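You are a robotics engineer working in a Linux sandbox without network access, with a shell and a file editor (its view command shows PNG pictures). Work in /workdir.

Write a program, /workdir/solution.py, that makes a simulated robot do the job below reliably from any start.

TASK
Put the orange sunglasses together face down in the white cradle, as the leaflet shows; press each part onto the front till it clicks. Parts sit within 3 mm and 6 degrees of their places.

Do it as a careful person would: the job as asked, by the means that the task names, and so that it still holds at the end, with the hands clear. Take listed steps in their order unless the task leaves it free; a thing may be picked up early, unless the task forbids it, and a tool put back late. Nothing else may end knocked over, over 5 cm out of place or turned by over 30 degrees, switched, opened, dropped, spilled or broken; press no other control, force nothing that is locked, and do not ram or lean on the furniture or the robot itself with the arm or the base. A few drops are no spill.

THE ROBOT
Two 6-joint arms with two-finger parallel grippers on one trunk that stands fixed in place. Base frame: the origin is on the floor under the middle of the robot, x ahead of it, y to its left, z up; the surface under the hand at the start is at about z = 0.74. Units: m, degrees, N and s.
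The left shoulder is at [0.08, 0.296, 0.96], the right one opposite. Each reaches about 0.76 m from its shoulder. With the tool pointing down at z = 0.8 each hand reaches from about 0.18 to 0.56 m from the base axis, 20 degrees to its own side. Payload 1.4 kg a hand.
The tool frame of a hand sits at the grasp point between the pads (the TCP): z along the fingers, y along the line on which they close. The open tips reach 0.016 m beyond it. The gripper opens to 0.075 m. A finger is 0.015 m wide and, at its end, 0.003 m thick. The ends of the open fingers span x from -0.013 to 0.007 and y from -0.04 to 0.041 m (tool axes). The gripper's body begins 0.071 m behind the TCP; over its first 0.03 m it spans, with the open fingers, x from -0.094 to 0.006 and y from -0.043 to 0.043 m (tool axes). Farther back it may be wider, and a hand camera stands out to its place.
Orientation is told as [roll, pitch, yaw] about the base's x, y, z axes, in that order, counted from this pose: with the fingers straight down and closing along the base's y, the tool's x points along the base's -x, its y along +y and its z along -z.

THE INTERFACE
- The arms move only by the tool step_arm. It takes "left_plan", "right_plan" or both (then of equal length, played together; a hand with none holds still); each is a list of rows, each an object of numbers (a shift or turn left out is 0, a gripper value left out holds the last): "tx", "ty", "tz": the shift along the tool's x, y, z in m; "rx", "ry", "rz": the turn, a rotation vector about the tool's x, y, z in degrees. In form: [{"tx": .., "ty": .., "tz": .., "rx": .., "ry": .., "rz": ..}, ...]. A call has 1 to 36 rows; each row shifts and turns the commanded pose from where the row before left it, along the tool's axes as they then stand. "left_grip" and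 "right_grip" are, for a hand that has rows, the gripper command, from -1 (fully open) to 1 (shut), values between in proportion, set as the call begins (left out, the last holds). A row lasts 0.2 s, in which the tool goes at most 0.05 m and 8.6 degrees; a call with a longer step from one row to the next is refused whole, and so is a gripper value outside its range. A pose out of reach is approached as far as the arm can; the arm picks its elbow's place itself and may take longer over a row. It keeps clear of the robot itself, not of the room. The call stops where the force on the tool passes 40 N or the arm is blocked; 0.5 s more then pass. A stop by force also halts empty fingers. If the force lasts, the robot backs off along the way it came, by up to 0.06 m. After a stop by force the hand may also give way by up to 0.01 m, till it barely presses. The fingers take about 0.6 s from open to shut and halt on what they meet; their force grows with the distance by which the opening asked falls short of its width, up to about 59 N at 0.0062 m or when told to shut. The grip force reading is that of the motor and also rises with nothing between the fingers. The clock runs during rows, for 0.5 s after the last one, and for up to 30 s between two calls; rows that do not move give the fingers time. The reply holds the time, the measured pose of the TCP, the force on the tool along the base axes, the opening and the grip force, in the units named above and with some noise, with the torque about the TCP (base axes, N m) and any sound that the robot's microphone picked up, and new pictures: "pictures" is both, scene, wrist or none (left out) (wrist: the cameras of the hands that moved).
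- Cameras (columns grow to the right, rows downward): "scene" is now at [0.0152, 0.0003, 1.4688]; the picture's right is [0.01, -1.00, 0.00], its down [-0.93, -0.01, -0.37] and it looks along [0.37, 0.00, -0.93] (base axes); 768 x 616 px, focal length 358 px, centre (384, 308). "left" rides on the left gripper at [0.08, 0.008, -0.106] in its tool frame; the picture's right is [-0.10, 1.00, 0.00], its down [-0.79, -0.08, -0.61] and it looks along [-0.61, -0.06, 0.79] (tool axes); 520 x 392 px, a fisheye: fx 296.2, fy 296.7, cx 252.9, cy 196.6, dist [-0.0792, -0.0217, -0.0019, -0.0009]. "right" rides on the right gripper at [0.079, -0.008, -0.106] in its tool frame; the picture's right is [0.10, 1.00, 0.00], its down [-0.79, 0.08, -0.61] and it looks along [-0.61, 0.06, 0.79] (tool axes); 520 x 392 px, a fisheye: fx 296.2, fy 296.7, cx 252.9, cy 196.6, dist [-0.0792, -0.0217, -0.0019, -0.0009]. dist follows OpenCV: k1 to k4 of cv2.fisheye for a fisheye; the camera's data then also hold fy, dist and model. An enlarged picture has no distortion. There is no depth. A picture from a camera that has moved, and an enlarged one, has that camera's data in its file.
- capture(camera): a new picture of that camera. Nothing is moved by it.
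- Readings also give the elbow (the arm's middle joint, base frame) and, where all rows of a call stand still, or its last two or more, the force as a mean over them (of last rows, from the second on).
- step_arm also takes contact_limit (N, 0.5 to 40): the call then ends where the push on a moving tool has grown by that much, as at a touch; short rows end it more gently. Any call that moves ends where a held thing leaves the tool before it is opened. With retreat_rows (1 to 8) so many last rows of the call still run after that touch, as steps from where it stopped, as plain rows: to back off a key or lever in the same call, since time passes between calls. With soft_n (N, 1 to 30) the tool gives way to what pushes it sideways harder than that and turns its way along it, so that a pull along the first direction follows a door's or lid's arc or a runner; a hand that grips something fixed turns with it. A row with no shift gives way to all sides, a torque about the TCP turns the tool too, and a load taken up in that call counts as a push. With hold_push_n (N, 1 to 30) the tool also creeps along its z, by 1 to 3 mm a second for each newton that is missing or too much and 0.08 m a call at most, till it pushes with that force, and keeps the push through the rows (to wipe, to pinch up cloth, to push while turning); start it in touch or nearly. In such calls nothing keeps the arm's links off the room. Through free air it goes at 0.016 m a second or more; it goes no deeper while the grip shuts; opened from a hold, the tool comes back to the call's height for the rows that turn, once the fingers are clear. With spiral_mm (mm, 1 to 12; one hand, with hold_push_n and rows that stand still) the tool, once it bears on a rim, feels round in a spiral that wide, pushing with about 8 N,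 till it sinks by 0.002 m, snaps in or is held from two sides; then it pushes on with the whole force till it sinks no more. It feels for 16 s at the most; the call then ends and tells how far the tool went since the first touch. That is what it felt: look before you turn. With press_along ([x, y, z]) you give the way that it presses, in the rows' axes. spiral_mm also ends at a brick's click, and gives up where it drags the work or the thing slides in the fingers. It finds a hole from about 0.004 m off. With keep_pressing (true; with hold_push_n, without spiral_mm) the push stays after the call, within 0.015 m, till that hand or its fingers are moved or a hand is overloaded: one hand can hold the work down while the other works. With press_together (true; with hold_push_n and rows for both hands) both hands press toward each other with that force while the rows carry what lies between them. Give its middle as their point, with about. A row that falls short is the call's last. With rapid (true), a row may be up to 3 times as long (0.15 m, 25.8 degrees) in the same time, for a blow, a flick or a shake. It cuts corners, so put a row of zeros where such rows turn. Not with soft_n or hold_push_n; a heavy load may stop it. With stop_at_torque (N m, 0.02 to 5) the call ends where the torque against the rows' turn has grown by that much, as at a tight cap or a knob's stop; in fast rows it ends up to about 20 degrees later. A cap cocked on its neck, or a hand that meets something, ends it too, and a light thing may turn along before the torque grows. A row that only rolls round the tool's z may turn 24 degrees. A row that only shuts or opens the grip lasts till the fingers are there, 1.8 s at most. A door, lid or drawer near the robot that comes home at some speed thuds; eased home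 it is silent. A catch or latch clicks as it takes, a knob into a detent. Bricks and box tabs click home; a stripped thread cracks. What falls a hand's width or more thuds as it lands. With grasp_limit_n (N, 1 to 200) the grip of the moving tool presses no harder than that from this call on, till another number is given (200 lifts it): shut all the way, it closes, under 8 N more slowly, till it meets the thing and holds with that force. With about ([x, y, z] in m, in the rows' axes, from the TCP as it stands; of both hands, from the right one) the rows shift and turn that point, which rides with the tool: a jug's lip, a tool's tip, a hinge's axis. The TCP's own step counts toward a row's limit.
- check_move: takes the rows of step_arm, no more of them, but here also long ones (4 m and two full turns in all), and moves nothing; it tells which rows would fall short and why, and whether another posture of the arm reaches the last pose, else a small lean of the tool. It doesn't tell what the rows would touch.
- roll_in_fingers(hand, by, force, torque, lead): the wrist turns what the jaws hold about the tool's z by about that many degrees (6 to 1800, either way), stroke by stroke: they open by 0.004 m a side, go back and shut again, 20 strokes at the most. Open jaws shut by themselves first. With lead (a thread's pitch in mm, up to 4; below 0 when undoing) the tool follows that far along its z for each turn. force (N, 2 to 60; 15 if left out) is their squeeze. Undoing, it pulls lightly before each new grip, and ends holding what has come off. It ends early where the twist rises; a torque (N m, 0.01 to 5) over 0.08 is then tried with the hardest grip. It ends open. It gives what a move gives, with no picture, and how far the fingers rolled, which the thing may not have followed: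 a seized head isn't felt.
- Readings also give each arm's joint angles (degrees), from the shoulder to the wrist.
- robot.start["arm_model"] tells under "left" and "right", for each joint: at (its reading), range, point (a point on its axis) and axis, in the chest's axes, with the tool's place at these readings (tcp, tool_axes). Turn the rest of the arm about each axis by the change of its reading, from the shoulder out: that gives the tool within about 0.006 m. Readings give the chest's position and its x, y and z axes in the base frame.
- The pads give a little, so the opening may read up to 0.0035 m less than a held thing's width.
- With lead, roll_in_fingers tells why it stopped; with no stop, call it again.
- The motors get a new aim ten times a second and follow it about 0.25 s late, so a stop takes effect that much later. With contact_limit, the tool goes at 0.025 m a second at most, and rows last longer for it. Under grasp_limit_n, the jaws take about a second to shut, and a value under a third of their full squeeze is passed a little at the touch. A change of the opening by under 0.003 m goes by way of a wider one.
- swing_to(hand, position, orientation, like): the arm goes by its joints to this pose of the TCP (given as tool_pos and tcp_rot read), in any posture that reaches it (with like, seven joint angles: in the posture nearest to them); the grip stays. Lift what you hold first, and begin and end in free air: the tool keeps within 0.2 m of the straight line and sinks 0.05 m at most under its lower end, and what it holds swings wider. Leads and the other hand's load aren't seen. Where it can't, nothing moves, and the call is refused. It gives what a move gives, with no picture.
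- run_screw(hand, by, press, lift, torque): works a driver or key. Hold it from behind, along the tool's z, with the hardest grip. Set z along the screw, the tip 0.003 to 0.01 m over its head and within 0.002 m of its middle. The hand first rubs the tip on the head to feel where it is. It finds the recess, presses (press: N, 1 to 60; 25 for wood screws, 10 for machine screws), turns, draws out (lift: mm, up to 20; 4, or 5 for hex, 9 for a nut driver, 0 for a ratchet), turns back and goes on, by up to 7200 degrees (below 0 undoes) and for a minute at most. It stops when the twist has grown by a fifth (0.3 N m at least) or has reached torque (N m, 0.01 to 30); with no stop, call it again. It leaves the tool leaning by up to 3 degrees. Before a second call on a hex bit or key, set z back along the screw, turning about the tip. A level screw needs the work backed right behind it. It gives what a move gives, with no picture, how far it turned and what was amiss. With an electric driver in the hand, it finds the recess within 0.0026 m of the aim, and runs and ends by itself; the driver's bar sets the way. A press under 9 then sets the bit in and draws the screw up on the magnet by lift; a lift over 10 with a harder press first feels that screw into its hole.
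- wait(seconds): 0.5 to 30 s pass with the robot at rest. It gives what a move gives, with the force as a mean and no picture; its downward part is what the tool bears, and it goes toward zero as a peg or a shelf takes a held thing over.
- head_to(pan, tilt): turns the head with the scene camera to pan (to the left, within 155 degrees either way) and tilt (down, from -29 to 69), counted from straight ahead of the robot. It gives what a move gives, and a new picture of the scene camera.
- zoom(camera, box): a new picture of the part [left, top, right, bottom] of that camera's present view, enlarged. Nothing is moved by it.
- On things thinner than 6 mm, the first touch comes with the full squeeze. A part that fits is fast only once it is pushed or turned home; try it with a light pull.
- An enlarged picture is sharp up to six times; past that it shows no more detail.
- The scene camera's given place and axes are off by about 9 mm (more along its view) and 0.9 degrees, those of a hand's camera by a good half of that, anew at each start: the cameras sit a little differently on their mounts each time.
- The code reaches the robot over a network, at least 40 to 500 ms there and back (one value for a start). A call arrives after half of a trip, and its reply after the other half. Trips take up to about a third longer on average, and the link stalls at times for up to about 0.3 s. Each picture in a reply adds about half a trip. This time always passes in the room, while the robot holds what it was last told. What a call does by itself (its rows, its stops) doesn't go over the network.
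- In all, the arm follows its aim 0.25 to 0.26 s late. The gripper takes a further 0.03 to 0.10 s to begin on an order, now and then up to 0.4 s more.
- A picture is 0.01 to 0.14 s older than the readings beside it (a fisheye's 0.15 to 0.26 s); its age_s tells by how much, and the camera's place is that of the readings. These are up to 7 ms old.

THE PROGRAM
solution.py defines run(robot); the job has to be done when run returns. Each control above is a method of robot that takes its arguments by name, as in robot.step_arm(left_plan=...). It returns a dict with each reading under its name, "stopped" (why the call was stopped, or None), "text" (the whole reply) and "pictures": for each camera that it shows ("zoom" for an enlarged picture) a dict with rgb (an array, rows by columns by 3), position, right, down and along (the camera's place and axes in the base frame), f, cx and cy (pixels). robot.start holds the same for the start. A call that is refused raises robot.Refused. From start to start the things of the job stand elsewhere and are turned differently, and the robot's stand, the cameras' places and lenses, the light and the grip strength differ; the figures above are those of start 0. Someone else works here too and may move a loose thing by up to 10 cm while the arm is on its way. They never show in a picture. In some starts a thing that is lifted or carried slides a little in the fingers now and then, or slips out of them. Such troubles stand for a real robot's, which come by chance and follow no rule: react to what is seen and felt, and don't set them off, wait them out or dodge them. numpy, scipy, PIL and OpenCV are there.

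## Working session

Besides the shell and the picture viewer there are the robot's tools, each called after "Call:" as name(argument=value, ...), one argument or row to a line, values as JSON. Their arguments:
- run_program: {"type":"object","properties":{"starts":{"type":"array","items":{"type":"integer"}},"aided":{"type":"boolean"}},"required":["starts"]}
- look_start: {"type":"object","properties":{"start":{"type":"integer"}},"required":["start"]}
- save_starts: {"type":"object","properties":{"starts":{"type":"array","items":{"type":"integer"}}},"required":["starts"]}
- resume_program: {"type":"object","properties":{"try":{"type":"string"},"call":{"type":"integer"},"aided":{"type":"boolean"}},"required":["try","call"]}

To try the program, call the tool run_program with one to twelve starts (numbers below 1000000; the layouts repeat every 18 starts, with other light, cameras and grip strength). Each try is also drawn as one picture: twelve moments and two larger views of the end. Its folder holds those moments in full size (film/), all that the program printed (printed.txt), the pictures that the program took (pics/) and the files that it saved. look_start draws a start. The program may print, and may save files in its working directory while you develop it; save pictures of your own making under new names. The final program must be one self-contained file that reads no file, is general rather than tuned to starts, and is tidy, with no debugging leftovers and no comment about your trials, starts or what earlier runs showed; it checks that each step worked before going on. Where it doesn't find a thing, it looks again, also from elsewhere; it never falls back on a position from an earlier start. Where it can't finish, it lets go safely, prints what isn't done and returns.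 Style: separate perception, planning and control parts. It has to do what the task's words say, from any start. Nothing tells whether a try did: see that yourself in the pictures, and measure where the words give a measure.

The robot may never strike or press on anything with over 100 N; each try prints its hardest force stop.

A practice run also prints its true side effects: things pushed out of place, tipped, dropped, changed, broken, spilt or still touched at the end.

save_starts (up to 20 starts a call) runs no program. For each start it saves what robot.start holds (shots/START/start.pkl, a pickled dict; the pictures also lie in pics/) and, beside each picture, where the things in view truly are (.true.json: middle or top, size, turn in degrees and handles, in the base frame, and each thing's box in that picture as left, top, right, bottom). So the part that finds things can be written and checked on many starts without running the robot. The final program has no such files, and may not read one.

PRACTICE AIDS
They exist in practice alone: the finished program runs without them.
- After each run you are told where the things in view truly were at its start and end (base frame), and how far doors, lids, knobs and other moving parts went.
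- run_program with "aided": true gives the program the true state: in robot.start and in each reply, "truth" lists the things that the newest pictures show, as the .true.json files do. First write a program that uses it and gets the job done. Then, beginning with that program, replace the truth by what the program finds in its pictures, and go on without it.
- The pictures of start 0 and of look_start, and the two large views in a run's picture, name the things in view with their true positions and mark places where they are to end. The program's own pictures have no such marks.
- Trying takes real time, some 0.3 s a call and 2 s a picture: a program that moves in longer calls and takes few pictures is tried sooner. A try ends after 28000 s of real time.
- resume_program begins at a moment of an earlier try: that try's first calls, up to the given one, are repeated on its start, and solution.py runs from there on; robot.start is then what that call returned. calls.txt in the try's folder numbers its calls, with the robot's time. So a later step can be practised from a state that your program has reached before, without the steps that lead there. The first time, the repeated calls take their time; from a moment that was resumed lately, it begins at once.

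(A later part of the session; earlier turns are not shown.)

```bash
cd /workdir && cat src/20_track.py src/30_scene.py
```

```text
# ======================================================================================
# Perception: pictures, and fitting a shape to them
# ======================================================================================

GREY = 130.0  # pictures are balanced so that the table has this level in each colour


def creaminess(red, green, blue):
    warmth = cv2.GaussianBlur((red - blue) / (red + blue + 10), (0, 0), 1.3)
    return 8 * np.minimum(warmth, 0.1) - 2.5 * np.maximum(warmth - 0.2, 0)


TONES = {  # each is high on a thing of that colour and low around it
    "orange": lambda r, g, b: np.maximum((r - b) / (r + b + 20), 0),
    "green": lambda r, g, b: 1.5 * np.maximum((g - r) / (g + r + 20), -0.05),
    "black": lambda r, g, b: -0.5 * np.log(r + g + b + 25),
    "white": lambda r, g, b: 0.8 * np.log(g + 2 * b + 40),
    "cream": creaminess,
}
EDGE_WEIGHT = 0.3  # neighbouring edge points err together, so each counts for less than one
SWELL = 0.00015


class View:
    """A picture with its camera's data."""

    def __init__(self, picture, balance=1.0):
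        self.rgb = np.float32(picture["rgb"] * np.asarray(balance))
        self.size = self.rgb.shape[1::-1]
        axes = np.array([picture["right"], picture["down"], picture["along"]]).T
        self.camera = pose(Rotation.from_matrix(axes).as_matrix(), picture["position"])
        self.focal = picture["f"]
        self.scale = np.array([picture["f"], picture.get("fy", picture["f"])])
        self.centre = np.array([picture["cx"], picture["cy"]]) - 0.5
        self.fisheye = picture.get("dist") if picture.get("model") == "fisheye" else None
        self._tones = {}

    def tone(self, name):
        if name not in self._tones:
            smooth = cv2.GaussianBlur(self.rgb, (0, 0), 0.7)
            self._tones[name] = TONES[name](*cv2.split(smooth)).astype(np.float32)
        return self._tones[name]

    def project(self, points):
        """Pixels of points that are given in the camera's frame."""
        if self.fisheye is None:
            return self.centre + self.scale * points[..., :2] / np.maximum(points[..., 2:], 0.005)
        radius = np.linalg.norm(points[..., :2], axis=-1, keepdims=True)
        angle = np.minimum(np.arctan2(radius, points[..., 2:]), 1.3)
        bent = angle * np.polyval(np.r_[self.fisheye[::-1], 1], angle ** 2)
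        return self.centre + self.scale * points[..., :2] * bent / np.maximum(radius, 1e-9)

    def project_edges(self, points, normals):
        """Pixels of contour points, and the directions across the contour there."""
        pixels = self.project(points)
        along = unit(self.project(points + 1e-4 * np.cross(normals, unit(points))) - pixels)
        across = along[:, ::-1] * [1, -1]
        outward = self.project(points + 1e-4 * normals) - pixels
        return pixels, across * np.sign(np.sum(across * outward, 1))[:, None]

    def ray(self, pixel):
        """The direction, in the camera's frame, in which a pixel looks."""
        flat = (np.asarray(pixel, float) - self.centre) / self.scale
        if self.fisheye is None:
            return unit(np.r_[flat, 1.0])
        angles = np.linspace(0, 1.3, 131)
        bent = angles * np.polyval(np.r_[self.fisheye[::-1], 1], angles ** 2)
        angle = np.interp(np.linalg.norm(flat), bent, angles)
        return np.r_[unit(flat) * np.sin(angle), np.cos(angle)]

    def on_plane(self, pixels, height):
        """Where the rays through pixels meet a level plane, in the base frame."""
        rays = np.array([self.ray(pixel) for pixel in np.reshape(pixels, (-1, 2))]) @ self.camera[:3, :3].T
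        return self.camera[:3, 3] + rays * (height - self.camera[2, 3]) / np.minimum(rays[:, 2:], -0.05)

    def box_around(self, points, margin, least):
        """A square part of the picture that holds points of the camera's frame."""
        pixels = np.clip(self.project(points), 0, self.size)
        low, high = pixels.min(0), pixels.max(0)
        half = max((high - low).max() / 2 + margin * self.focal / np.linalg.norm(points.mean(0)), least / 2)
        half = min(half, min(self.size) / 2)
        middle = np.clip((low + high) / 2, half, np.array(self.size) - half)
        return [float(value) for value in np.r_[middle - half, middle + half]]

    def balance(self):
        """The gains that would turn the table in this picture grey."""
        grid = np.stack(np.meshgrid(np.linspace(0.3, 0.55, 25), np.linspace(-0.3, 0.3, 60), TABLE_Z), -1)
        pixels = self.project(apply(inverse(self.camera), grid.reshape(-1, 3)))
        colours = self.lookup(cv2.blur(self.rgb, (3, 3)), pixels[self.contains(pixels, 20)])
        light = colours.sum(1)
        plain = colours[np.abs(light / np.median(light) - 1) < 0.15]
        return GREY * 3 / np.median(light) / np.median(plain / plain.mean(1, keepdims=True), 0)

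    def contains(self, pixels, margin=0):
        return np.all((pixels >= margin) & (pixels <= np.array(self.size) - 1 - margin), axis=-1)

    def lookup(self, image, pixels):
        column, row = np.clip(np.round(pixels), 0, np.array(self.size) - 1).astype(int).T
        return image[row, column]


def profiles(image, pixels, across, reach):
    """The image along short lines that cross a contour from within."""
    steps = np.arange(-reach, reach + 1, dtype=np.float32)[None, :, None]
    total = 0
    for side in (-1.2, 0.0, 1.2):
        grid = ((pixels + side * across[:, ::-1] * [1, -1])[:, None] + steps * across[:, None]).astype(np.float32)
        total = total + cv2.remap(image, grid, None, cv2.INTER_LINEAR, borderMode=cv2.BORDER_REPLICATE)
    return total / 3


def find_edges(view, tone, pixels, across, reach):
    """How far outward of each contour point the picture's edge lies, and how strong it is."""
    line = profiles(view.tone(tone), pixels, across, reach + 2)
    drop = line[:, :-2] - line[:, 2:]
    steps = np.arange(-reach, reach + 1)
    peaks = np.where((drop[:, 1:-1] >= drop[:, :-2]) & (drop[:, 1:-1] >= drop[:, 2:]), drop[:, 1:-1], 0)
    best = np.argmax(peaks * np.exp(-0.5 * (steps / reach) ** 2), 1)
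    strength = np.maximum(peaks[np.arange(len(best)), best], 0)
    offset = steps[best].astype(float)
    colours = profiles(view.rgb, pixels + across * offset[:, None], across, 3)
    contrast = colours[:, :2].mean(1) - colours[:, -2:].mean(1)
    slope = np.maximum(np.einsum("nsc,nc->ns", colours[:, :-1] - colours[:, 1:], contrast), 0) ** 2
    offset += slope @ np.arange(-2.5, 3) / np.maximum(slope.sum(1), 1e-6)
    return offset, strength


class Fit:
    """A shape's pose in a camera's frame, with how well the pictures bear it out."""

    def __init__(self, place, support=0.0, count=0, information=np.zeros((6, 6))):
        self.place, self.support, self.count, self.information = place, support, count, information


def match_contour(shape, view, place, hidden, reach, swell):
    """Edge offsets (pixels), their weights, and their derivatives by the shape's motion and swelling."""
    chosen = shape.contour(view, place, hidden)
    if len(chosen) == 0:
        return np.zeros(0), np.zeros(0), np.zeros((0, 7))
    points, normals = shape.contour_points(place, chosen)
    points = points + swell * normals
    pixels, across = view.project_edges(points, normals)
    offset, strength = find_edges(view, shape.tone, pixels, across, reach)
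    gain = np.sum((view.project(points + 1e-4 * normals) - pixels) * across, 1) / 1e-4
    local = normals @ place[:3, :3]
    slopes = np.c_[local, np.cross(shape.points[chosen], local), np.ones(len(chosen))] * gain[:, None]
    return offset, np.clip(strength / 0.12, 0, 1) * (strength > 0.025), slopes


def refine(sights, place, prior, slack, reaches=(8, 5, 3, 3, 2)):
    """Moves a thing till its contour lies on the edges in pictures that were taken from one spot.

    Each sight is a shape, a view and a mask of what is hidden in it. The pose is drawn toward
    prior within slack: three lengths and three angles (radians) in the thing's frame. Blur and
    glare make things look a little fatter or leaner, so each sight may also swell.
    """
    pull = np.diag(np.r_[slack, [SWELL] * len(sights)] ** -2.0)
    swells = np.zeros(len(sights))
    for reach in reaches:
        matches = [match_contour(shape, view, place, hidden, reach, swell)
                   for (shape, view, hidden), swell in zip(sights, swells)]
        offset, trust, slopes = (np.concatenate(column) for column in zip(*matches))
        owners = np.repeat(np.eye(len(sights)), [len(match[0]) for match in matches], 0)
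        slopes = np.c_[slopes[:, :6], slopes[:, 6:] * owners]
        drift, step = np.r_[to_twist(inverse(place) @ prior), -swells], np.zeros(len(pull))
        for width in (reach, reach / 2, reach / 3, reach / 4):
            weight = EDGE_WEIGHT * trust / (1 + ((offset - slopes @ step) / width) ** 2) ** 2 / max(1, reach / 3)
            information = slopes.T @ (slopes * weight[:, None])
            step = np.linalg.solve(information + pull, slopes.T @ (weight * offset) + pull @ drift)
        place = place @ from_twist(step[:6])
        swells = np.clip(swells + step[6:], -3 * SWELL, 3 * SWELL)
    agreeing = (np.abs(offset - slopes @ step) < 1.3) & (trust > 0)
    fit = Fit(place, agreeing.sum() / max(len(offset), 1), int(agreeing.sum()), information[:6, :6])
    note(None, fit, swells)
    return fit


def turned_about_middle(shape, yaw):
    return shift(*shape.middle) @ turn("z", yaw) @ shift(*-shape.middle)


def search(shape, view, place, span, yaws=(0,), hidden=None, keep=1):
    """The best poses when the shape slides over the picture by up to span pixels and turns."""
    shrink = max(1.0, span / 30)
    tone = view.tone(shape.tone)
    tone = cv2.resize(cv2.GaussianBlur(tone, (0, 0), 0.6 * shrink), None, fx=1 / shrink, fy=1 / shrink,
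                      interpolation=cv2.INTER_AREA)
    slope = np.dstack(np.gradient(tone)[::-1])
    slope /= np.linalg.norm(slope, axis=2, keepdims=True) + 0.04
    cells = int(np.ceil(span / shrink))
    slope = np.pad(slope, ((cells + 1, cells + 1), (cells + 1, cells + 1), (0, 0)))
    found = []
    for yaw in yaws:
        turned = place @ turned_about_middle(shape, yaw)
        chosen = shape.contour(view, turned, hidden)
        chosen = chosen[::max(1, len(chosen) // 120)]
        if len(chosen) < 8:
            continue
        pixels, across = view.project_edges(*shape.contour_points(turned, chosen))
        corners = np.round((pixels + 0.5) / shrink + 0.5).astype(int)
        score = -sum(slope[row:row + 2 * cells + 1, column:column + 2 * cells + 1] @ normal
                     for (column, row), normal in zip(corners, across.astype(np.float32))) / len(chosen)
        moved = (np.array(np.unravel_index(np.argmax(score), score.shape))[::-1] - cells) * shrink
        middle = apply(turned, shape.middle)
        swing = np.cross(unit(middle), view.ray(view.project(middle) + moved))
        found.append((score.max(), from_twist(np.r_[0, 0, 0, swing]) @ turned))
    return [candidate for _, candidate in sorted(found, key=lambda item: -item[0])[:keep]]


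def acquire(sights, place, span, yaws, slack, keep=3, level=False):
    """The best fit within span (metres) of a pose, at any of these turns about its z.

    A level thing is sought in the pose's own plane, another at the pose's distance.
    """
    shape, view, hidden = sights[0]
    middle = apply(place, shape.middle)
    fits = []
    for candidate in search(shape, view, place, span * view.focal / np.linalg.norm(middle), yaws, hidden, keep):
        moved = apply(candidate, shape.middle)
        if level:
            moved *= (middle @ place[:3, 2]) / (moved @ place[:3, 2])
        turned = place @ turn("z", yaw_of(inverse(place) @ candidate) * (len(yaws) > 1))
        prior = shift(*moved) @ pose(turned[:3, :3]) @ shift(*-shape.middle)
        fits.append(refine(sights, prior, prior, slack, (16, 12, 8, 5, 3, 3, 2)))
    return max(fits, key=lambda fit: fit.support * fit.count, default=Fit(place))

# ======================================================================================
# Perception: finding the things with the scene camera
# ======================================================================================

WORK_AREA = np.array([[0.08, -0.62], [0.85, 0.58]])


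def colour_masks(view):
    """Masks of each tone, from strict to lenient."""
    red, green, blue = cv2.split(cv2.GaussianBlur(view.rgb, (0, 0), 0.6) / np.float32(GREY))
    light = (red + green + blue) / 3
    around = cv2.medianBlur(np.clip(light * 100, 1, 255).astype(np.uint8), 61) / 100
    warmth = (red - blue) / (red + blue + 0.1)
    greenness = (green - red) / (green + red + 0.1)
    return {"orange": [warmth > level for level in (0.5, 0.35, 0.2, 0.1)],
            "green": [greenness > level for level in (0.25, 0.12)],
            "black": [(light < level * around) & (greenness < 0.12) & (warmth < 0.2) for level in (0.45, 0.65)],
            "white": [(light > level * around) & (warmth < 0.15) for level in (1.2, 1.12, 1.06)],
            "cream": [(light > level * around) & (warmth < 0.15) for level in (1.2, 1.12, 1.06)],
            "paper": [(light > 0.9) & (warmth < 0.15) & (cv2.GaussianBlur(warmth, (0, 0), 1.5) > level)
                      for level in (0.025, 0.015, 0.035)]}


def hulls(mask, least_area):
    outlines = cv2.findContours(mask.astype(np.uint8), cv2.RETR_EXTERNAL, cv2.CHAIN_APPROX_SIMPLE)[0]
    found = [cv2.convexHull(outline) for outline in outlines]
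    return sorted((hull for hull in found if cv2.contourArea(hull) >= least_area), key=cv2.contourArea)[::-1]


def extent(points):
    """The middle, the length and width, and the heading of the least rectangle round points."""
    middle, size, heading = cv2.minAreaRect(np.float32(points[:, :2] / MM))
    return np.array(middle) * MM, np.sort(size)[::-1] * MM, heading + 90 * (size[1] > size[0])


def in_work_area(point):
    return bool(np.all((point[:2] > WORK_AREA[0]) & (point[:2] < WORK_AREA[1])))


def find_leaflet(view, masks):
    """The pose of the leaflet's foot, with y pointing behind it, and its outline in the picture."""
    for mask in masks["paper"]:
        for hull in hulls(cv2.morphologyEx(mask.astype(np.uint8), cv2.MORPH_OPEN, np.ones((5, 5))), 4000):
            corners = view.on_plane(cv2.approxPolyDP(hull, 0.03 * cv2.arcLength(hull, True), True), TABLE_Z)
            near = corners[np.argsort(corners[:, 0])[:2]]
            left, right = near[np.argsort(-near[:, 1])]
            if abs(np.linalg.norm(right - left) - LEAFLET_WIDTH) < 0.04 and in_work_area((left + right) / 2):
                heading = np.degrees(np.arctan2(*(right - left)[1::-1]))
                return shift(*(left + right) / 2) @ turn("z", heading), hull
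    return None, None


def size_seen(view, kind, place, height):
    """The length and width of a thing's outline when that is cast on a level plane."""
    pixels = view.project(apply(inverse(view.camera) @ place, kind.shape.points[::4]))
    return extent(view.on_plane(cv2.convexHull(np.float32(pixels)), height))[1]


def candidates(view, masks, kind, height):
    """Level poses at which a blob has about this kind's colour and size, the likeliest first."""
    middle_z = height + kind.shape.middle[2]
    rated = []
    for mask in masks[kind.shape.tone]:
        for hull in hulls(mask, 8):
            middle, size, heading = extent(view.on_plane(hull, middle_z))
            place = shift(*middle, middle_z) @ turn("z", heading) @ shift(*-kind.shape.middle)
            if in_work_area(middle):
                misfit = [np.abs(np.log((size + 0.012) / (size_seen(view, kind, option, middle_z) + 0.01)))
                          for option in (place, place @ turned_about_middle(kind.shape, 90))]
                rated.append((np.min(misfit @ np.array([1.5, 1.0])), place))
    return [place for misfit, place in sorted(rated, key=lambda item: item[0]) if misfit < 0.9]


def middle_of(kind, place):
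    return apply(place, kind.shape.middle)


class Scene:
    """What the head's camera sees of the table."""

    def __init__(self, robot):
        self.robot = robot
        self.view = self.balance = self.masks = self.leaflet = self.leaflet_outline = None

    def look(self, pan=0.0, tilt=57.0):
        picture = self.robot.head_to(pan=pan, tilt=tilt)["pictures"]["scene"]
        self.balance = View(picture).balance()
        self.view = View(picture, self.balance)
        self.masks = colour_masks(self.view)
        leaflet, self.leaflet_outline = find_leaflet(self.view, self.masks)
        self.leaflet = self.leaflet if leaflet is None else leaflet

    def printed(self, point):
        """Whether what seems to be at a point is a picture on the leaflet."""
        if self.leaflet_outline is None:
            return False
        pixel = self.view.project(apply(inverse(self.view.camera), point))
        _, behind, above = apply(inverse(self.leaflet), point)
        return (cv2.pointPolygonTest(self.leaflet_outline, tuple(map(float, pixel)), False) > 0
                and behind > above * LEAFLET_DEPTH / 2 / LEAFLET_HEIGHT - 0.01)

    def enlarge(self, points, margin):
        box = self.view.box_around(apply(inverse(self.view.camera), points), margin, 104)
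        return View(self.robot.zoom(camera="scene", box=box)["pictures"]["zoom"], self.balance)

    def confirm(self, kind, guess):
        """The pose of a thing near a guess, by an enlarged picture, or None."""
        view = self.enlarge(apply(guess, kind.shape.points), 0.03)
        fit = acquire([(kind.shape, view, None)], inverse(view.camera) @ guess, 0.025,
                      np.arange(0, kind.period, 7.5), (0.03, 0.03, 0.02, 0.015, 0.015, 0.3))
        if fit.support < 0.6:
            return None
        seen = view.camera @ fit.place
        height = min(kind.rests, key=lambda rest: abs(rest - seen[2, 3]) + 0.008 * (rest != kind.rests[0]))
        middle = view.on_plane(view.project(middle_of(kind, fit.place)), height + kind.shape.middle[2])[0]
        return shift(*middle) @ turn("z", yaw_of(seen)) @ shift(*-kind.shape.middle)

    def find(self, kind, count=1, ignore=lambda point: False):
        """The poses of up to so many things of a kind."""
        found, tried = [], []
        for guess in candidates(self.view, self.masks, kind, kind.rests[0]):
            middle = middle_of(kind, guess)
            if len(found) == count or len(tried) >= count + 4:
                break
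            if self.printed(middle) or ignore(middle) or any(np.linalg.norm(middle - at) < 0.02 for at in tried):
                continue
            tried.append(middle)
            place = self.confirm(kind, guess)
            if place is not None and all(np.linalg.norm(place[:3, 3] - at[:3, 3]) > 0.02 for at in found):
                found.append(place)
        return found
```

```bash
cd /workdir && cat src/35_eye.py src/40_chain.py src/45_plan.py
```

```text
# ======================================================================================
# Perception: measuring with a hand's camera
# ======================================================================================

LEAST_FIELD = 0.075  # a closer look would show the shapes' flaws rather than more detail


def widened(mask, pixels):
    return cv2.dilate(mask, cv2.getStructuringElement(cv2.MORPH_ELLIPSE, (2 * int(pixels) + 1,) * 2))


class Work:
    """The cradle and what has been put together in it so far."""

    def __init__(self, cradle):
        self.cradle = cradle
        self.play = np.eye(4)  # how the front lies in the cradle
        self.fitted = []  # kinds and seats

    def place_of(self, seat):
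        return self.cradle @ self.play @ seat

    def sights(self, view, place, hidden):
        """Sights of the cradle and of the front in it, for the cradle at a pose in the camera's frame."""
        if not self.fitted:
            return [(CRADLE.shape, view, hidden)]
        glazed = [np.sign(seat[0, 3]) for kind, seat in self.fitted if kind is LENS]
        front = front_shape([side for side in SIDES if side not in glazed], WALL_Z + 0.5, self.play)
        parts = np.zeros_like(hidden)
        for kind, seat in self.fitted:
            if kind not in (FRONT, LENS):
                kind.shape.draw(view, place @ self.play @ seat, parts)
        hidden = hidden | widened(parts, view.focal / 120)
        return [(CRADLE.shape, view, front.draw(view, place, hidden.copy())), (front, view, hidden)]


class Eye:
    """The camera of a hand."""

    def __init__(self, robot, hand):
        self.robot, self.hand = robot, hand
        self.optics = View(robot.start["pictures"][hand.side])
        self.given_mount = inverse(hand.read_tool) @ self.optics.camera
        self.mount = self.given_mount
        self.balance = 1.0

    def capture(self):
        return View(self.robot.capture(camera=self.hand.side)["pictures"][self.hand.side], self.balance)

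    def enlarge(self, points, margin):
        """An enlarged picture of points that are given in the base frame."""
        points = apply(inverse(self.hand.tool @ self.mount), points)
        least = LEAST_FIELD * self.optics.focal / np.linalg.norm(points.mean(0))
        box = self.optics.box_around(points, margin, max(least, 80))
        return View(self.robot.zoom(camera=self.hand.side, box=box)["pictures"]["zoom"], self.balance)

    def balance_colours(self):
        self.balance = self.balance * self.capture().balance()

    def camera(self, view):
        """The true pose from which a picture was just taken."""
        return self.hand.chain.correction(self.hand.angles) @ view.camera @ inverse(self.given_mount) @ self.mount

    def covered(self, view, load=None):
        """A mask of what the gripper hides, and the load in it."""
        tool = inverse(self.mount)
        mask = finger_shape(self.hand.reading("opening") + 0.0005, whole=True).draw(view, tool)
        if load:
            load.kind.shape.draw(view, tool @ load.place, mask)
        return widened(mask, 2 + view.focal / 200)

    def finger_sight(self):
        """An enlarged picture of the fingertips as they stand, with their roots masked."""
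        given = inverse(self.given_mount)
        tips = np.array([[0.007, -0.042, 0.016], [0.007, 0.042, 0.016], [0.007, 0.0, -0.024]])
        box = self.optics.box_around(apply(given, tips), 0.012, 80)
        view = View(self.robot.zoom(camera=self.hand.side, box=box)["pictures"]["zoom"])
        roots = np.zeros(view.size[::-1], np.uint8)
        roots[int(view.project(apply(given, tips[2]))[1]):] = 1
        return finger_shape(self.hand.reading("opening")), view, roots

    def calibrate(self, sights):
        """Finds how the camera sits on the hand from sights of the fingers; tells whether it did."""
        given = inverse(self.given_mount)
        slack = (0.004,) * 3 + (0.006,) * 3
        first = acquire(sights[:1], given, 0.016, (0,), slack)
        fit = refine(sights, first.place, given, slack, (14, 10, 8, 5, 3, 3, 2))
        if fit.support > 0.6:
            self.mount = inverse(fit.place)
        return fit.support > 0.6

    def learn(self, view, fit, known, spread):
        """Corrects the arm's model by a fit of a thing whose pose is known within spread."""
        seen = self.camera(view) @ fit.place
        axes = np.kron(np.eye(2), seen[:3, :3])
        doubt = np.linalg.inv(fit.information / 10 + np.eye(6)) + np.diag(np.array(spread) ** 2)
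        self.hand.chain.learn(self.hand.angles, seen, known, axes @ doubt @ axes.T)

    def locate(self, kind, expected, span, yaws=(0,)):
        """The pose of a part that stands level at its expected height, within span, or None."""
        view = self.enlarge(apply(expected, kind.shape.points), span + 0.008)
        camera = self.camera(view)
        slack = (0.02, 0.02, 0.002, 0.01, 0.01, 0.02 if kind is TEMPLE else 0.3)
        fit = acquire([(kind.shape, view, self.covered(view))], inverse(camera) @ expected, span, yaws, slack, level=True)
        return camera @ fit.place if fit.support > 0.55 and fit.count > 40 else None

    def fit_work(self, view, work, hidden, span, tilt):
        """The fit of the cradle with what is in it, or None. It corrects the arm's model, too."""
        expected = inverse(self.camera(view)) @ work.cradle
        slack = (0.02, 0.02, 0.003 + span / 4, tilt, tilt, 0.2)
        yaws = (0,) if span < 0.02 else (-8, -4, 0, 4, 8)
        rough = acquire(work.sights(view, expected, hidden)[::-1], expected, span, yaws, slack, len(yaws) // 2 + 1)
        fit = refine(work.sights(view, rough.place, hidden), rough.place, expected, slack, (4, 3, 2, 2))
        if fit.support < 0.55 or fit.count < 80:
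            return None
        self.before = tw(inverse(expected) @ fit.place)
        self.learn(view, fit, work.cradle, (0.003, 0.003, 0.002, 0.005, 0.005, 0.01))
        return fit

    def locate_work(self, work, load=None, span=0.012, tilt=0.015):
        """The pose of the cradle as this hand sees it, or None."""
        view = self.capture()
        fit = self.fit_work(view, work, self.covered(view, load), span, tilt)
        return fit and self.camera(view) @ fit.place

    def inspect(self, work, kind, seat):
        """How a part lies in the frame of its seat, or None if it isn't near. Updates the front's play."""
        view = self.enlarge(apply(work.cradle, CRADLE.shape.points), 0.008)
        hidden = self.covered(view)
        fit = self.fit_work(view, work, hidden, 0.012, 0.02)
        if fit is None:
            return None
        if work.fitted:
            walls, front = work.sights(view, fit.place, hidden)
            fit = refine([walls], fit.place, fit.place, (0.002, 0.002, 0.002, 0.01, 0.01, 0.02), (3, 2))
            lying = refine([front], fit.place, fit.place, (0.002, 0.002, 1e-4, 1e-3, 1e-3, 0.03), (4, 3, 2))
            work.play = inverse(fit.place) @ lying.place @ work.play
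            note('play', round(lying.support, 2), tw(work.play))
        seated = self.camera(view) @ fit.place @ work.play @ seat
        close = self.enlarge(apply(seated, kind.shape.points), 0.012)
        seated = inverse(self.camera(close)) @ seated
        part = acquire([(kind.seated_shape, close, self.covered(close))], seated, 0.012, (-8, 0, 8),
                       (0.01, 0.01, 0.004, 0.05, 0.05, 0.2))
        note('part', round(part.support, 2), tw(inverse(seated) @ part.place))
        return inverse(seated) @ part.place if part.support > 0.45 else None

    def measure_load(self, load, slack):
        """The fit, in the tool's frame, of the part in the fingers."""
        view = self.enlarge(apply(self.hand.tool @ load.place, load.kind.shape.points), 0.01)
        fit = acquire([(load.kind.shape, view, self.covered(view))], inverse(self.mount) @ load.place,
                      0.006, (0,), slack, keep=1)
        fit.place = self.mount @ fit.place
        return fit

# ======================================================================================
# Planning: the arm's kinematics
# ======================================================================================

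JOINTS = [0, 1, 3, 4, 5, 6]  # the third of the seven readings is a dummy
JOINT_MARGIN, LEAST_ELBOW_BEND, EASY_ELBOW_BEND = 3.0, 22.0, 58.0


class Chain:
    """Forward and inverse kinematics of one arm, for many postures at a time.

    Its errors are what the hand camera has shown so far: an offset of each joint (radians)
    and a level shift between the arm and the scene camera (metres).
    """

    def __init__(self, start, side):
        model = start["arm_model"][side]
        chest = pose(np.array(start["chest axes"]).T, start["chest position"])
        self.zero = np.array(model["at"])[JOINTS]
        self.limits = np.array(model["range"])[JOINTS].T + [[JOINT_MARGIN], [-JOINT_MARGIN]]
        self.limits[0, 2] = LEAST_ELBOW_BEND
        self.points = apply(chest, np.array(model["point"])[JOINTS])
        self.axes = unit(np.array(model["axis"])[JOINTS] @ chest[:3, :3].T)
        tool = chest @ pose(np.array(model["tool_axes"]).T, model["tcp"])
        self.tool = pose(Rotation.from_matrix(tool[:3, :3]).as_matrix(), tool[:3, 3])
        self.errors = np.zeros(8)
        self.doubt = np.diag(np.r_[np.radians([1, 1, 1.5, 3, 3, 3]), 0.015, 0.015] ** 2)

    def forward(self, angles, as_read=False):
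        """Tool poses, and their twists per radian of each joint, for rows of joint angles."""
        angles = np.atleast_2d(angles)
        errors = self.errors * (not as_read)
        link = np.tile(shift(*errors[6:]), (len(angles), 1, 1))
        axes, points = [], []
        for axis, point, change in zip(self.axes, self.points, (np.radians(angles - self.zero) + errors[:6]).T):
            axes.append(link[:, :3, :3] @ axis)
            points.append(link[:, :3, :3] @ point + link[:, :3, 3])
            joint = np.tile(np.eye(4), (len(angles), 1, 1))
            joint[:, :3, :3] = Rotation.from_rotvec(change[:, None] * axis).as_matrix()
            joint[:, :3, 3] = point - joint[:, :3, :3] @ point
            link = link @ joint
        tools = link @ self.tool
        axes, points = np.stack(axes, 1), np.stack(points, 1)
        jacobians = np.concatenate([np.cross(axes, tools[:, None, :3, 3] - points), axes], 2)
        return tools, jacobians.transpose(0, 2, 1)

    def solve(self, goals):
        """Joint angles for tool poses, and whether each pose is reached."""
        goals = np.reshape(goals, (-1, 4, 4))
        outward = goals[:, :2, 3] - self.points[0, :2]
        bearing = np.degrees(np.arctan2(outward[:, 1], outward[:, 0]))
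        heading = np.degrees(np.arctan2(-goals[:, 0, 1], goals[:, 1, 1]))
        angles = np.tile([0.0, 35, 95, 45, 90, 0], (len(goals), 1))
        angles[:, [0, 5]] = np.c_[bearing, wrap(bearing - heading)] * self.axes[0, 2]
        for _ in range(30):
            angles = np.clip(angles, *self.limits)
            tools, jacobians = self.forward(angles)
            turns = Rotation.from_matrix(goals[:, :3, :3] @ tools[:, :3, :3].transpose(0, 2, 1)).as_rotvec()
            errors = np.c_[goals[:, :3, 3] - tools[:, :3, 3], turns]
            reached = np.abs(errors).max(1) < 3e-4
            if reached.all():
                break
            transposed = jacobians.transpose(0, 2, 1)
            steps = np.linalg.solve(transposed @ jacobians + 2e-5 * np.eye(6), transposed @ errors[..., None])
            steps = np.degrees(steps[..., 0])
            angles = angles + steps * np.minimum(1, 20 / (np.abs(steps).max(1, keepdims=True) + 1e-9))
        return np.clip(angles, *self.limits), reached

    def correction(self, angles):
        """What turns the tool's pose as read into its true pose, near this posture."""
        return self.forward(angles)[0][0] @ inverse(self.forward(angles, as_read=True)[0][0])

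    def learn(self, angles, seen, known, spread):
        """Updates the errors from a thing seen at one pose that is known, within spread, at another."""
        (tool,), (jacobian,) = self.forward(angles)
        jacobian[:3] += np.cross(jacobian[3:].T, seen[:3, 3] - tool[:3, 3]).T
        slopes = np.c_[jacobian, np.eye(6)[:, :2]]
        miss = np.r_[known[:3, 3] - seen[:3, 3], rotation_vector(known @ inverse(seen))]
        expected = slopes @ self.doubt @ slopes.T + spread
        expected += np.diag(np.maximum(miss ** 2 / 4 - np.diag(expected), 0) * 20)  # disbelieves outliers
        gain = self.doubt @ slopes.T @ np.linalg.inv(expected)
        self.errors = self.errors + gain @ miss
        self.doubt = self.doubt - gain @ slopes @ self.doubt + np.diag([0.003] * 6 + [0.001] * 2) ** 2

# ======================================================================================
# Planning: grips and routes
# ======================================================================================

DOWN = pose([[0, -1, 0], [-1, 0, 0], [0, 0, -1]])  # the tool over a part, its camera toward the part's -y
FINGER_CORNER = np.array([0.007, 0.0, 0.016])  # the lowest corner of a leaning fingertip
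CLUTTER_Z = TABLE_Z + 0.04  # all but the temples and the leaflet lie under this height
LIFT = 0.028
FULL_OPENING = 0.0752


class Step:
    """A part to put in: its seat on the front, how deep it goes in, and the height where it hangs free."""

    def __init__(self, kind, x, y, z, depth, hover):
        self.kind, self.seat = kind, shift(x * MM, y * MM, z * MM)
        self.depth, self.hover = depth * MM, hover * MM
        self.name = {1: "right ", 0: "", -1: "left "}[np.sign(x)] + kind.name


STEPS = [Step(FRONT, 0, 0, 0, WALL_Z, 7),
         *[Step(LENS, side * LENS_X, 0, LEDGE_Z, FACE_Z - LEDGE_Z, 14) for side in SIDES],
         Step(PAD, 0, 11.5, FACE_Z, 6, 10),
         Step(BAR, 0, 26, FACE_Z, 6, 16),
         *[Step(TEMPLE, -side * 67.5, 15, SOCKET_Z, TANG, 14) for side in SIDES]]


def raised(place, height):
    return shift(z=height) @ place


class Grip:
    """A way to hold a part: the tool's pose in the part's frame, and the openings (metres)."""

    def __init__(self, heading, lean, forward, height, width, clearance, standoff=0.045):
        self.heading, self.lean = heading, lean
        self.width, self.opening = width * MM, (width + 2 * clearance) * MM
        self.tool = (turn("z", heading) @ shift(0, forward * MM, height * MM) @ DOWN
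                     @ turn("y", -lean) @ shift(*-FINGER_CORNER))
        self.standoff = self.tool @ shift(z=-standoff)


def grips_of(kind, lean):
    """The grips on a kind of part, with the fingers leaning away from the hand's camera."""
    sin, cos = np.sin(np.radians(lean)), np.cos(np.radians(lean))
    if kind is FRONT and lean <= 25:  # by the bridge, through the rims
        return [Grip(heading, lean, 0.15 * lean - 7, 0.3, 21, 6) for heading in (0, 180)]
    if kind is LENS and lean <= 25:  # by its long edges
        return [Grip(heading, lean, 0.1 * lean - 7.5, 0.8, 41, 6) for heading in (90, -90)]
    if kind is PAD and lean <= 40:  # by its body, short of the legs
        return [Grip(0, lean, 9 * sin / cos - 4, 3.5, 12.9, 7), Grip(180, lean, -8, 3.5, 12.9, 9)]
    if kind is BAR and lean <= 40:  # beside its middle, where the nose pad leaves room
        return [Grip(heading, lean, 9 + 9.5 * sin / cos, 3.5, 9, 7) for heading in (90, -90)]
    if kind is TEMPLE and lean >= 10:  # as low as its hook allows
        return [Grip(heading, lean, 8 * sin - 7 * cos, 74 - 7 * sin - 8 * cos, 4.7, 13, 0.085)
                for heading in (0, 180)]
    return []


class Load:
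    """A part in the fingers: its pose in the tool's frame, the grip, and the opening that holds it."""

    def __init__(self, kind, place, grip, width):
        self.kind, self.place, self.grip, self.width = kind, place, grip, width

    def squared(self):
        """The pose with the part's flat sides laid against the pads."""
        if self.kind in (FRONT, LENS):
            return self.place
        ideal, pinch = inverse(self.grip.tool), self.grip.tool @ shift(*FINGER_CORNER)
        off = to_twist(shift(*-FINGER_CORNER) @ self.place @ pinch) * [1, 0, 1, 0, 1, 0]
        return shift(*FINGER_CORNER) @ from_twist(off) @ shift(*-FINGER_CORNER) @ ideal

    def box(self):
        points = apply(self.place, self.kind.shape.points)
        return np.array([points.min(0), points.max(0)])


def hand_boxes(opening):
    """Boxes round the fingertips, the fingers, the body, the wrist and the camera (tool frame)."""
    half = opening / 2
    return [np.array(box) for box in (
        [[-0.015, -half - 0.005, 0.005], [0.008, half + 0.005, 0.016]],
        [[-0.035, -half - 0.010, -0.015], [0.008, half + 0.010, 0.005]],
        [[-0.075, -half - 0.025, -0.058], [0.008, half + 0.025, -0.015]],
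        [[-0.096, -0.050, -0.280], [0.012, 0.050, -0.056]],
        [[0.012, -0.025, -0.135], [0.105, 0.025, -0.088]])]


def corners_of(box):
    return np.array([[x, y, z] for x in box[:, 0] for y in box[:, 1] for z in box[:, 2]])


def leaflet_points(foot):
    across, up = np.meshgrid(np.linspace(-0.5, 0.5, 22), np.linspace(0, 1, 15))
    points = np.stack([across * LEAFLET_WIDTH, up * LEAFLET_DEPTH / 2, up * LEAFLET_HEIGHT], -1)
    return apply(foot, points.reshape(-1, 3))


def gap_to(obstacles, tools, boxes):
    """For each pose of the tool, the least distance from its boxes to the obstacles' points."""
    gaps = np.ones(len(tools))
    if len(obstacles):
        local = ((obstacles[None] - tools[:, None, :3, 3]) @ tools[:, :3, :3]).astype(np.float32)
        for low, high in np.float32(boxes):
            outside = np.maximum(np.maximum(low - local, local - high), 0)
            gaps = np.minimum(gaps, np.sqrt(np.einsum("tpc,tpc->tp", outside, outside).min(1)))
    return gaps


def height_to_spare(tools, boxes):
    """How far the boxes keep over the low things, but for a cone round each end of the way."""
    corners = np.vstack([corners_of(box) for box in boxes])
    paths = corners @ tools[:, :3, :3].transpose(0, 2, 1) + tools[:, None, :3, 3]
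    floor = np.full(paths.shape[:2], CLUTTER_Z + 0.012)
    for end in (paths[0], paths[-1]):
        away = np.linalg.norm(paths[..., :2] - end[:, :2], axis=2)
        floor = np.minimum(floor, end[:, 2] - 0.003 + 1.2 * np.maximum(away - 0.015, 0))
    return (paths[..., 2] - floor).min()


def between(postures, step):
    """Postures along straight lines through the given ones, at most step degrees apart."""
    legs = [np.linspace(a, b, int(np.abs(b - a).max() / step) + 2)[1:] for a, b in zip(postures, postures[1:])]
    return np.vstack([postures[0], *legs])


def plan_route(chain, start, goal, boxes, obstacles):
    """The lowest way from one posture to another that keeps clear of everything, or None."""
    def detour(part, shoulder, elbow):
        return np.clip(start + part * (goal - start) + [0, -shoulder, elbow, shoulder - elbow, 0, 0], *chain.limits)

    routes = [[start, goal]] + [[start, detour(ease, shoulder, elbow), detour(1 - ease, shoulder, elbow), goal]
                                for shoulder, elbow in DETOURS for ease in (0.15, 0.0)]
    ends = gap_to(obstacles, chain.forward([start, goal])[0], boxes)
    for wanted in (0.03, 0.012):
        for route in routes:
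            tools = chain.forward(between(route, 2.0))[0]
            from_ends = np.linalg.norm(tools[:, None, :3, 3] - tools[[0, -1], :3, 3], axis=2)
            needed = np.minimum(wanted, (0.7 * ends + 0.3 * from_ends).min(1))
            if height_to_spare(tools, boxes) >= 0 and np.all(gap_to(obstacles, tools, boxes) >= needed):
                return route
    return None


DETOURS = sorted(((shoulder, elbow) for shoulder in (2, 5, 8, 12, 18, 26, 36, 48) for elbow in (-12, 0, 10, 22, 36, 52)),
                 key=lambda item: item[0] + 0.3 * abs(item[1] - 0.5 * item[0]))


def strain_of(chain, tools, opening, obstacles):
    """How awkward each pose of the tool is for the arm, in degrees; infinite where it won't do.

    A nearly straight elbow counts as awkward, as the arm then stops less exactly.
    """
    flat = tools.reshape(-1, 4, 4)
    angles, reached = chain.solve(flat)
    spare = np.minimum(angles - chain.limits[0], chain.limits[1] - angles).min(1)
    strain = np.maximum(0, 8 - spare) + 0.7 * np.maximum(0, EASY_ELBOW_BEND - angles[:, 2])
    reached[reached] = gap_to(obstacles, flat[reached], hand_boxes(opening)) > 0.012
    return np.where(reached, strain, np.inf).reshape(tools.shape[:-2])


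class Transfer:
    """A hand and a grip that can take a part from one pose to another."""

    def __init__(self, hand, grip, source, cost):
        self.hand, self.grip, self.source, self.cost = hand, grip, source, cost


def plan_transfer(hands, kind, source, target, obstacles):
    """The most upright transfer that is within reach and clear of the obstacles, or None."""
    options = [(grip, source @ turn("z", flip)) for lean in range(0, 55, 5) for grip in grips_of(kind, lean)
               for flip in range(0, 360, kind.period)]
    tools = np.array([[tool for place in (start, target)
                       for tool in (place @ grip.tool, raised(place @ grip.tool, LIFT), place @ grip.standoff)]
                      for grip, start in options])
    transfers = []
    for hand in hands:
        strains = strain_of(hand.chain, tools, options[0][0].opening, obstacles)
        costs = 0.4 * strains[:, :3].max(1) + strains[:, 3:].max(1)
        transfers += [Transfer(hand, grip, start, grip.lean + cost)
                      for (grip, start), cost in zip(options, costs) if np.isfinite(cost)]
    return min(transfers, key=lambda transfer: transfer.cost, default=None)


def plan_viewpoint(chain, point, obstacles, headings=(0, 25, -25, 50, -50, 90, -90)):
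    """A pose of the tool from which its camera sees a point past the open fingertips, or None."""
    outward = point[:2] - chain.points[0, :2]
    bearing = np.degrees(np.arctan2(outward[1], outward[0]))
    tools = np.array([shift(*point) @ turn("z", bearing - 90 + heading) @ DOWN @ turn("y", -lean) @ shift(-0.01, 0, -0.085)
                      for lean in range(0, 45, 10) for heading in headings])
    usable = np.isfinite(strain_of(chain, tools, FULL_OPENING + 0.03, obstacles))
    return tools[np.argmax(usable)] if usable.any() else None
```

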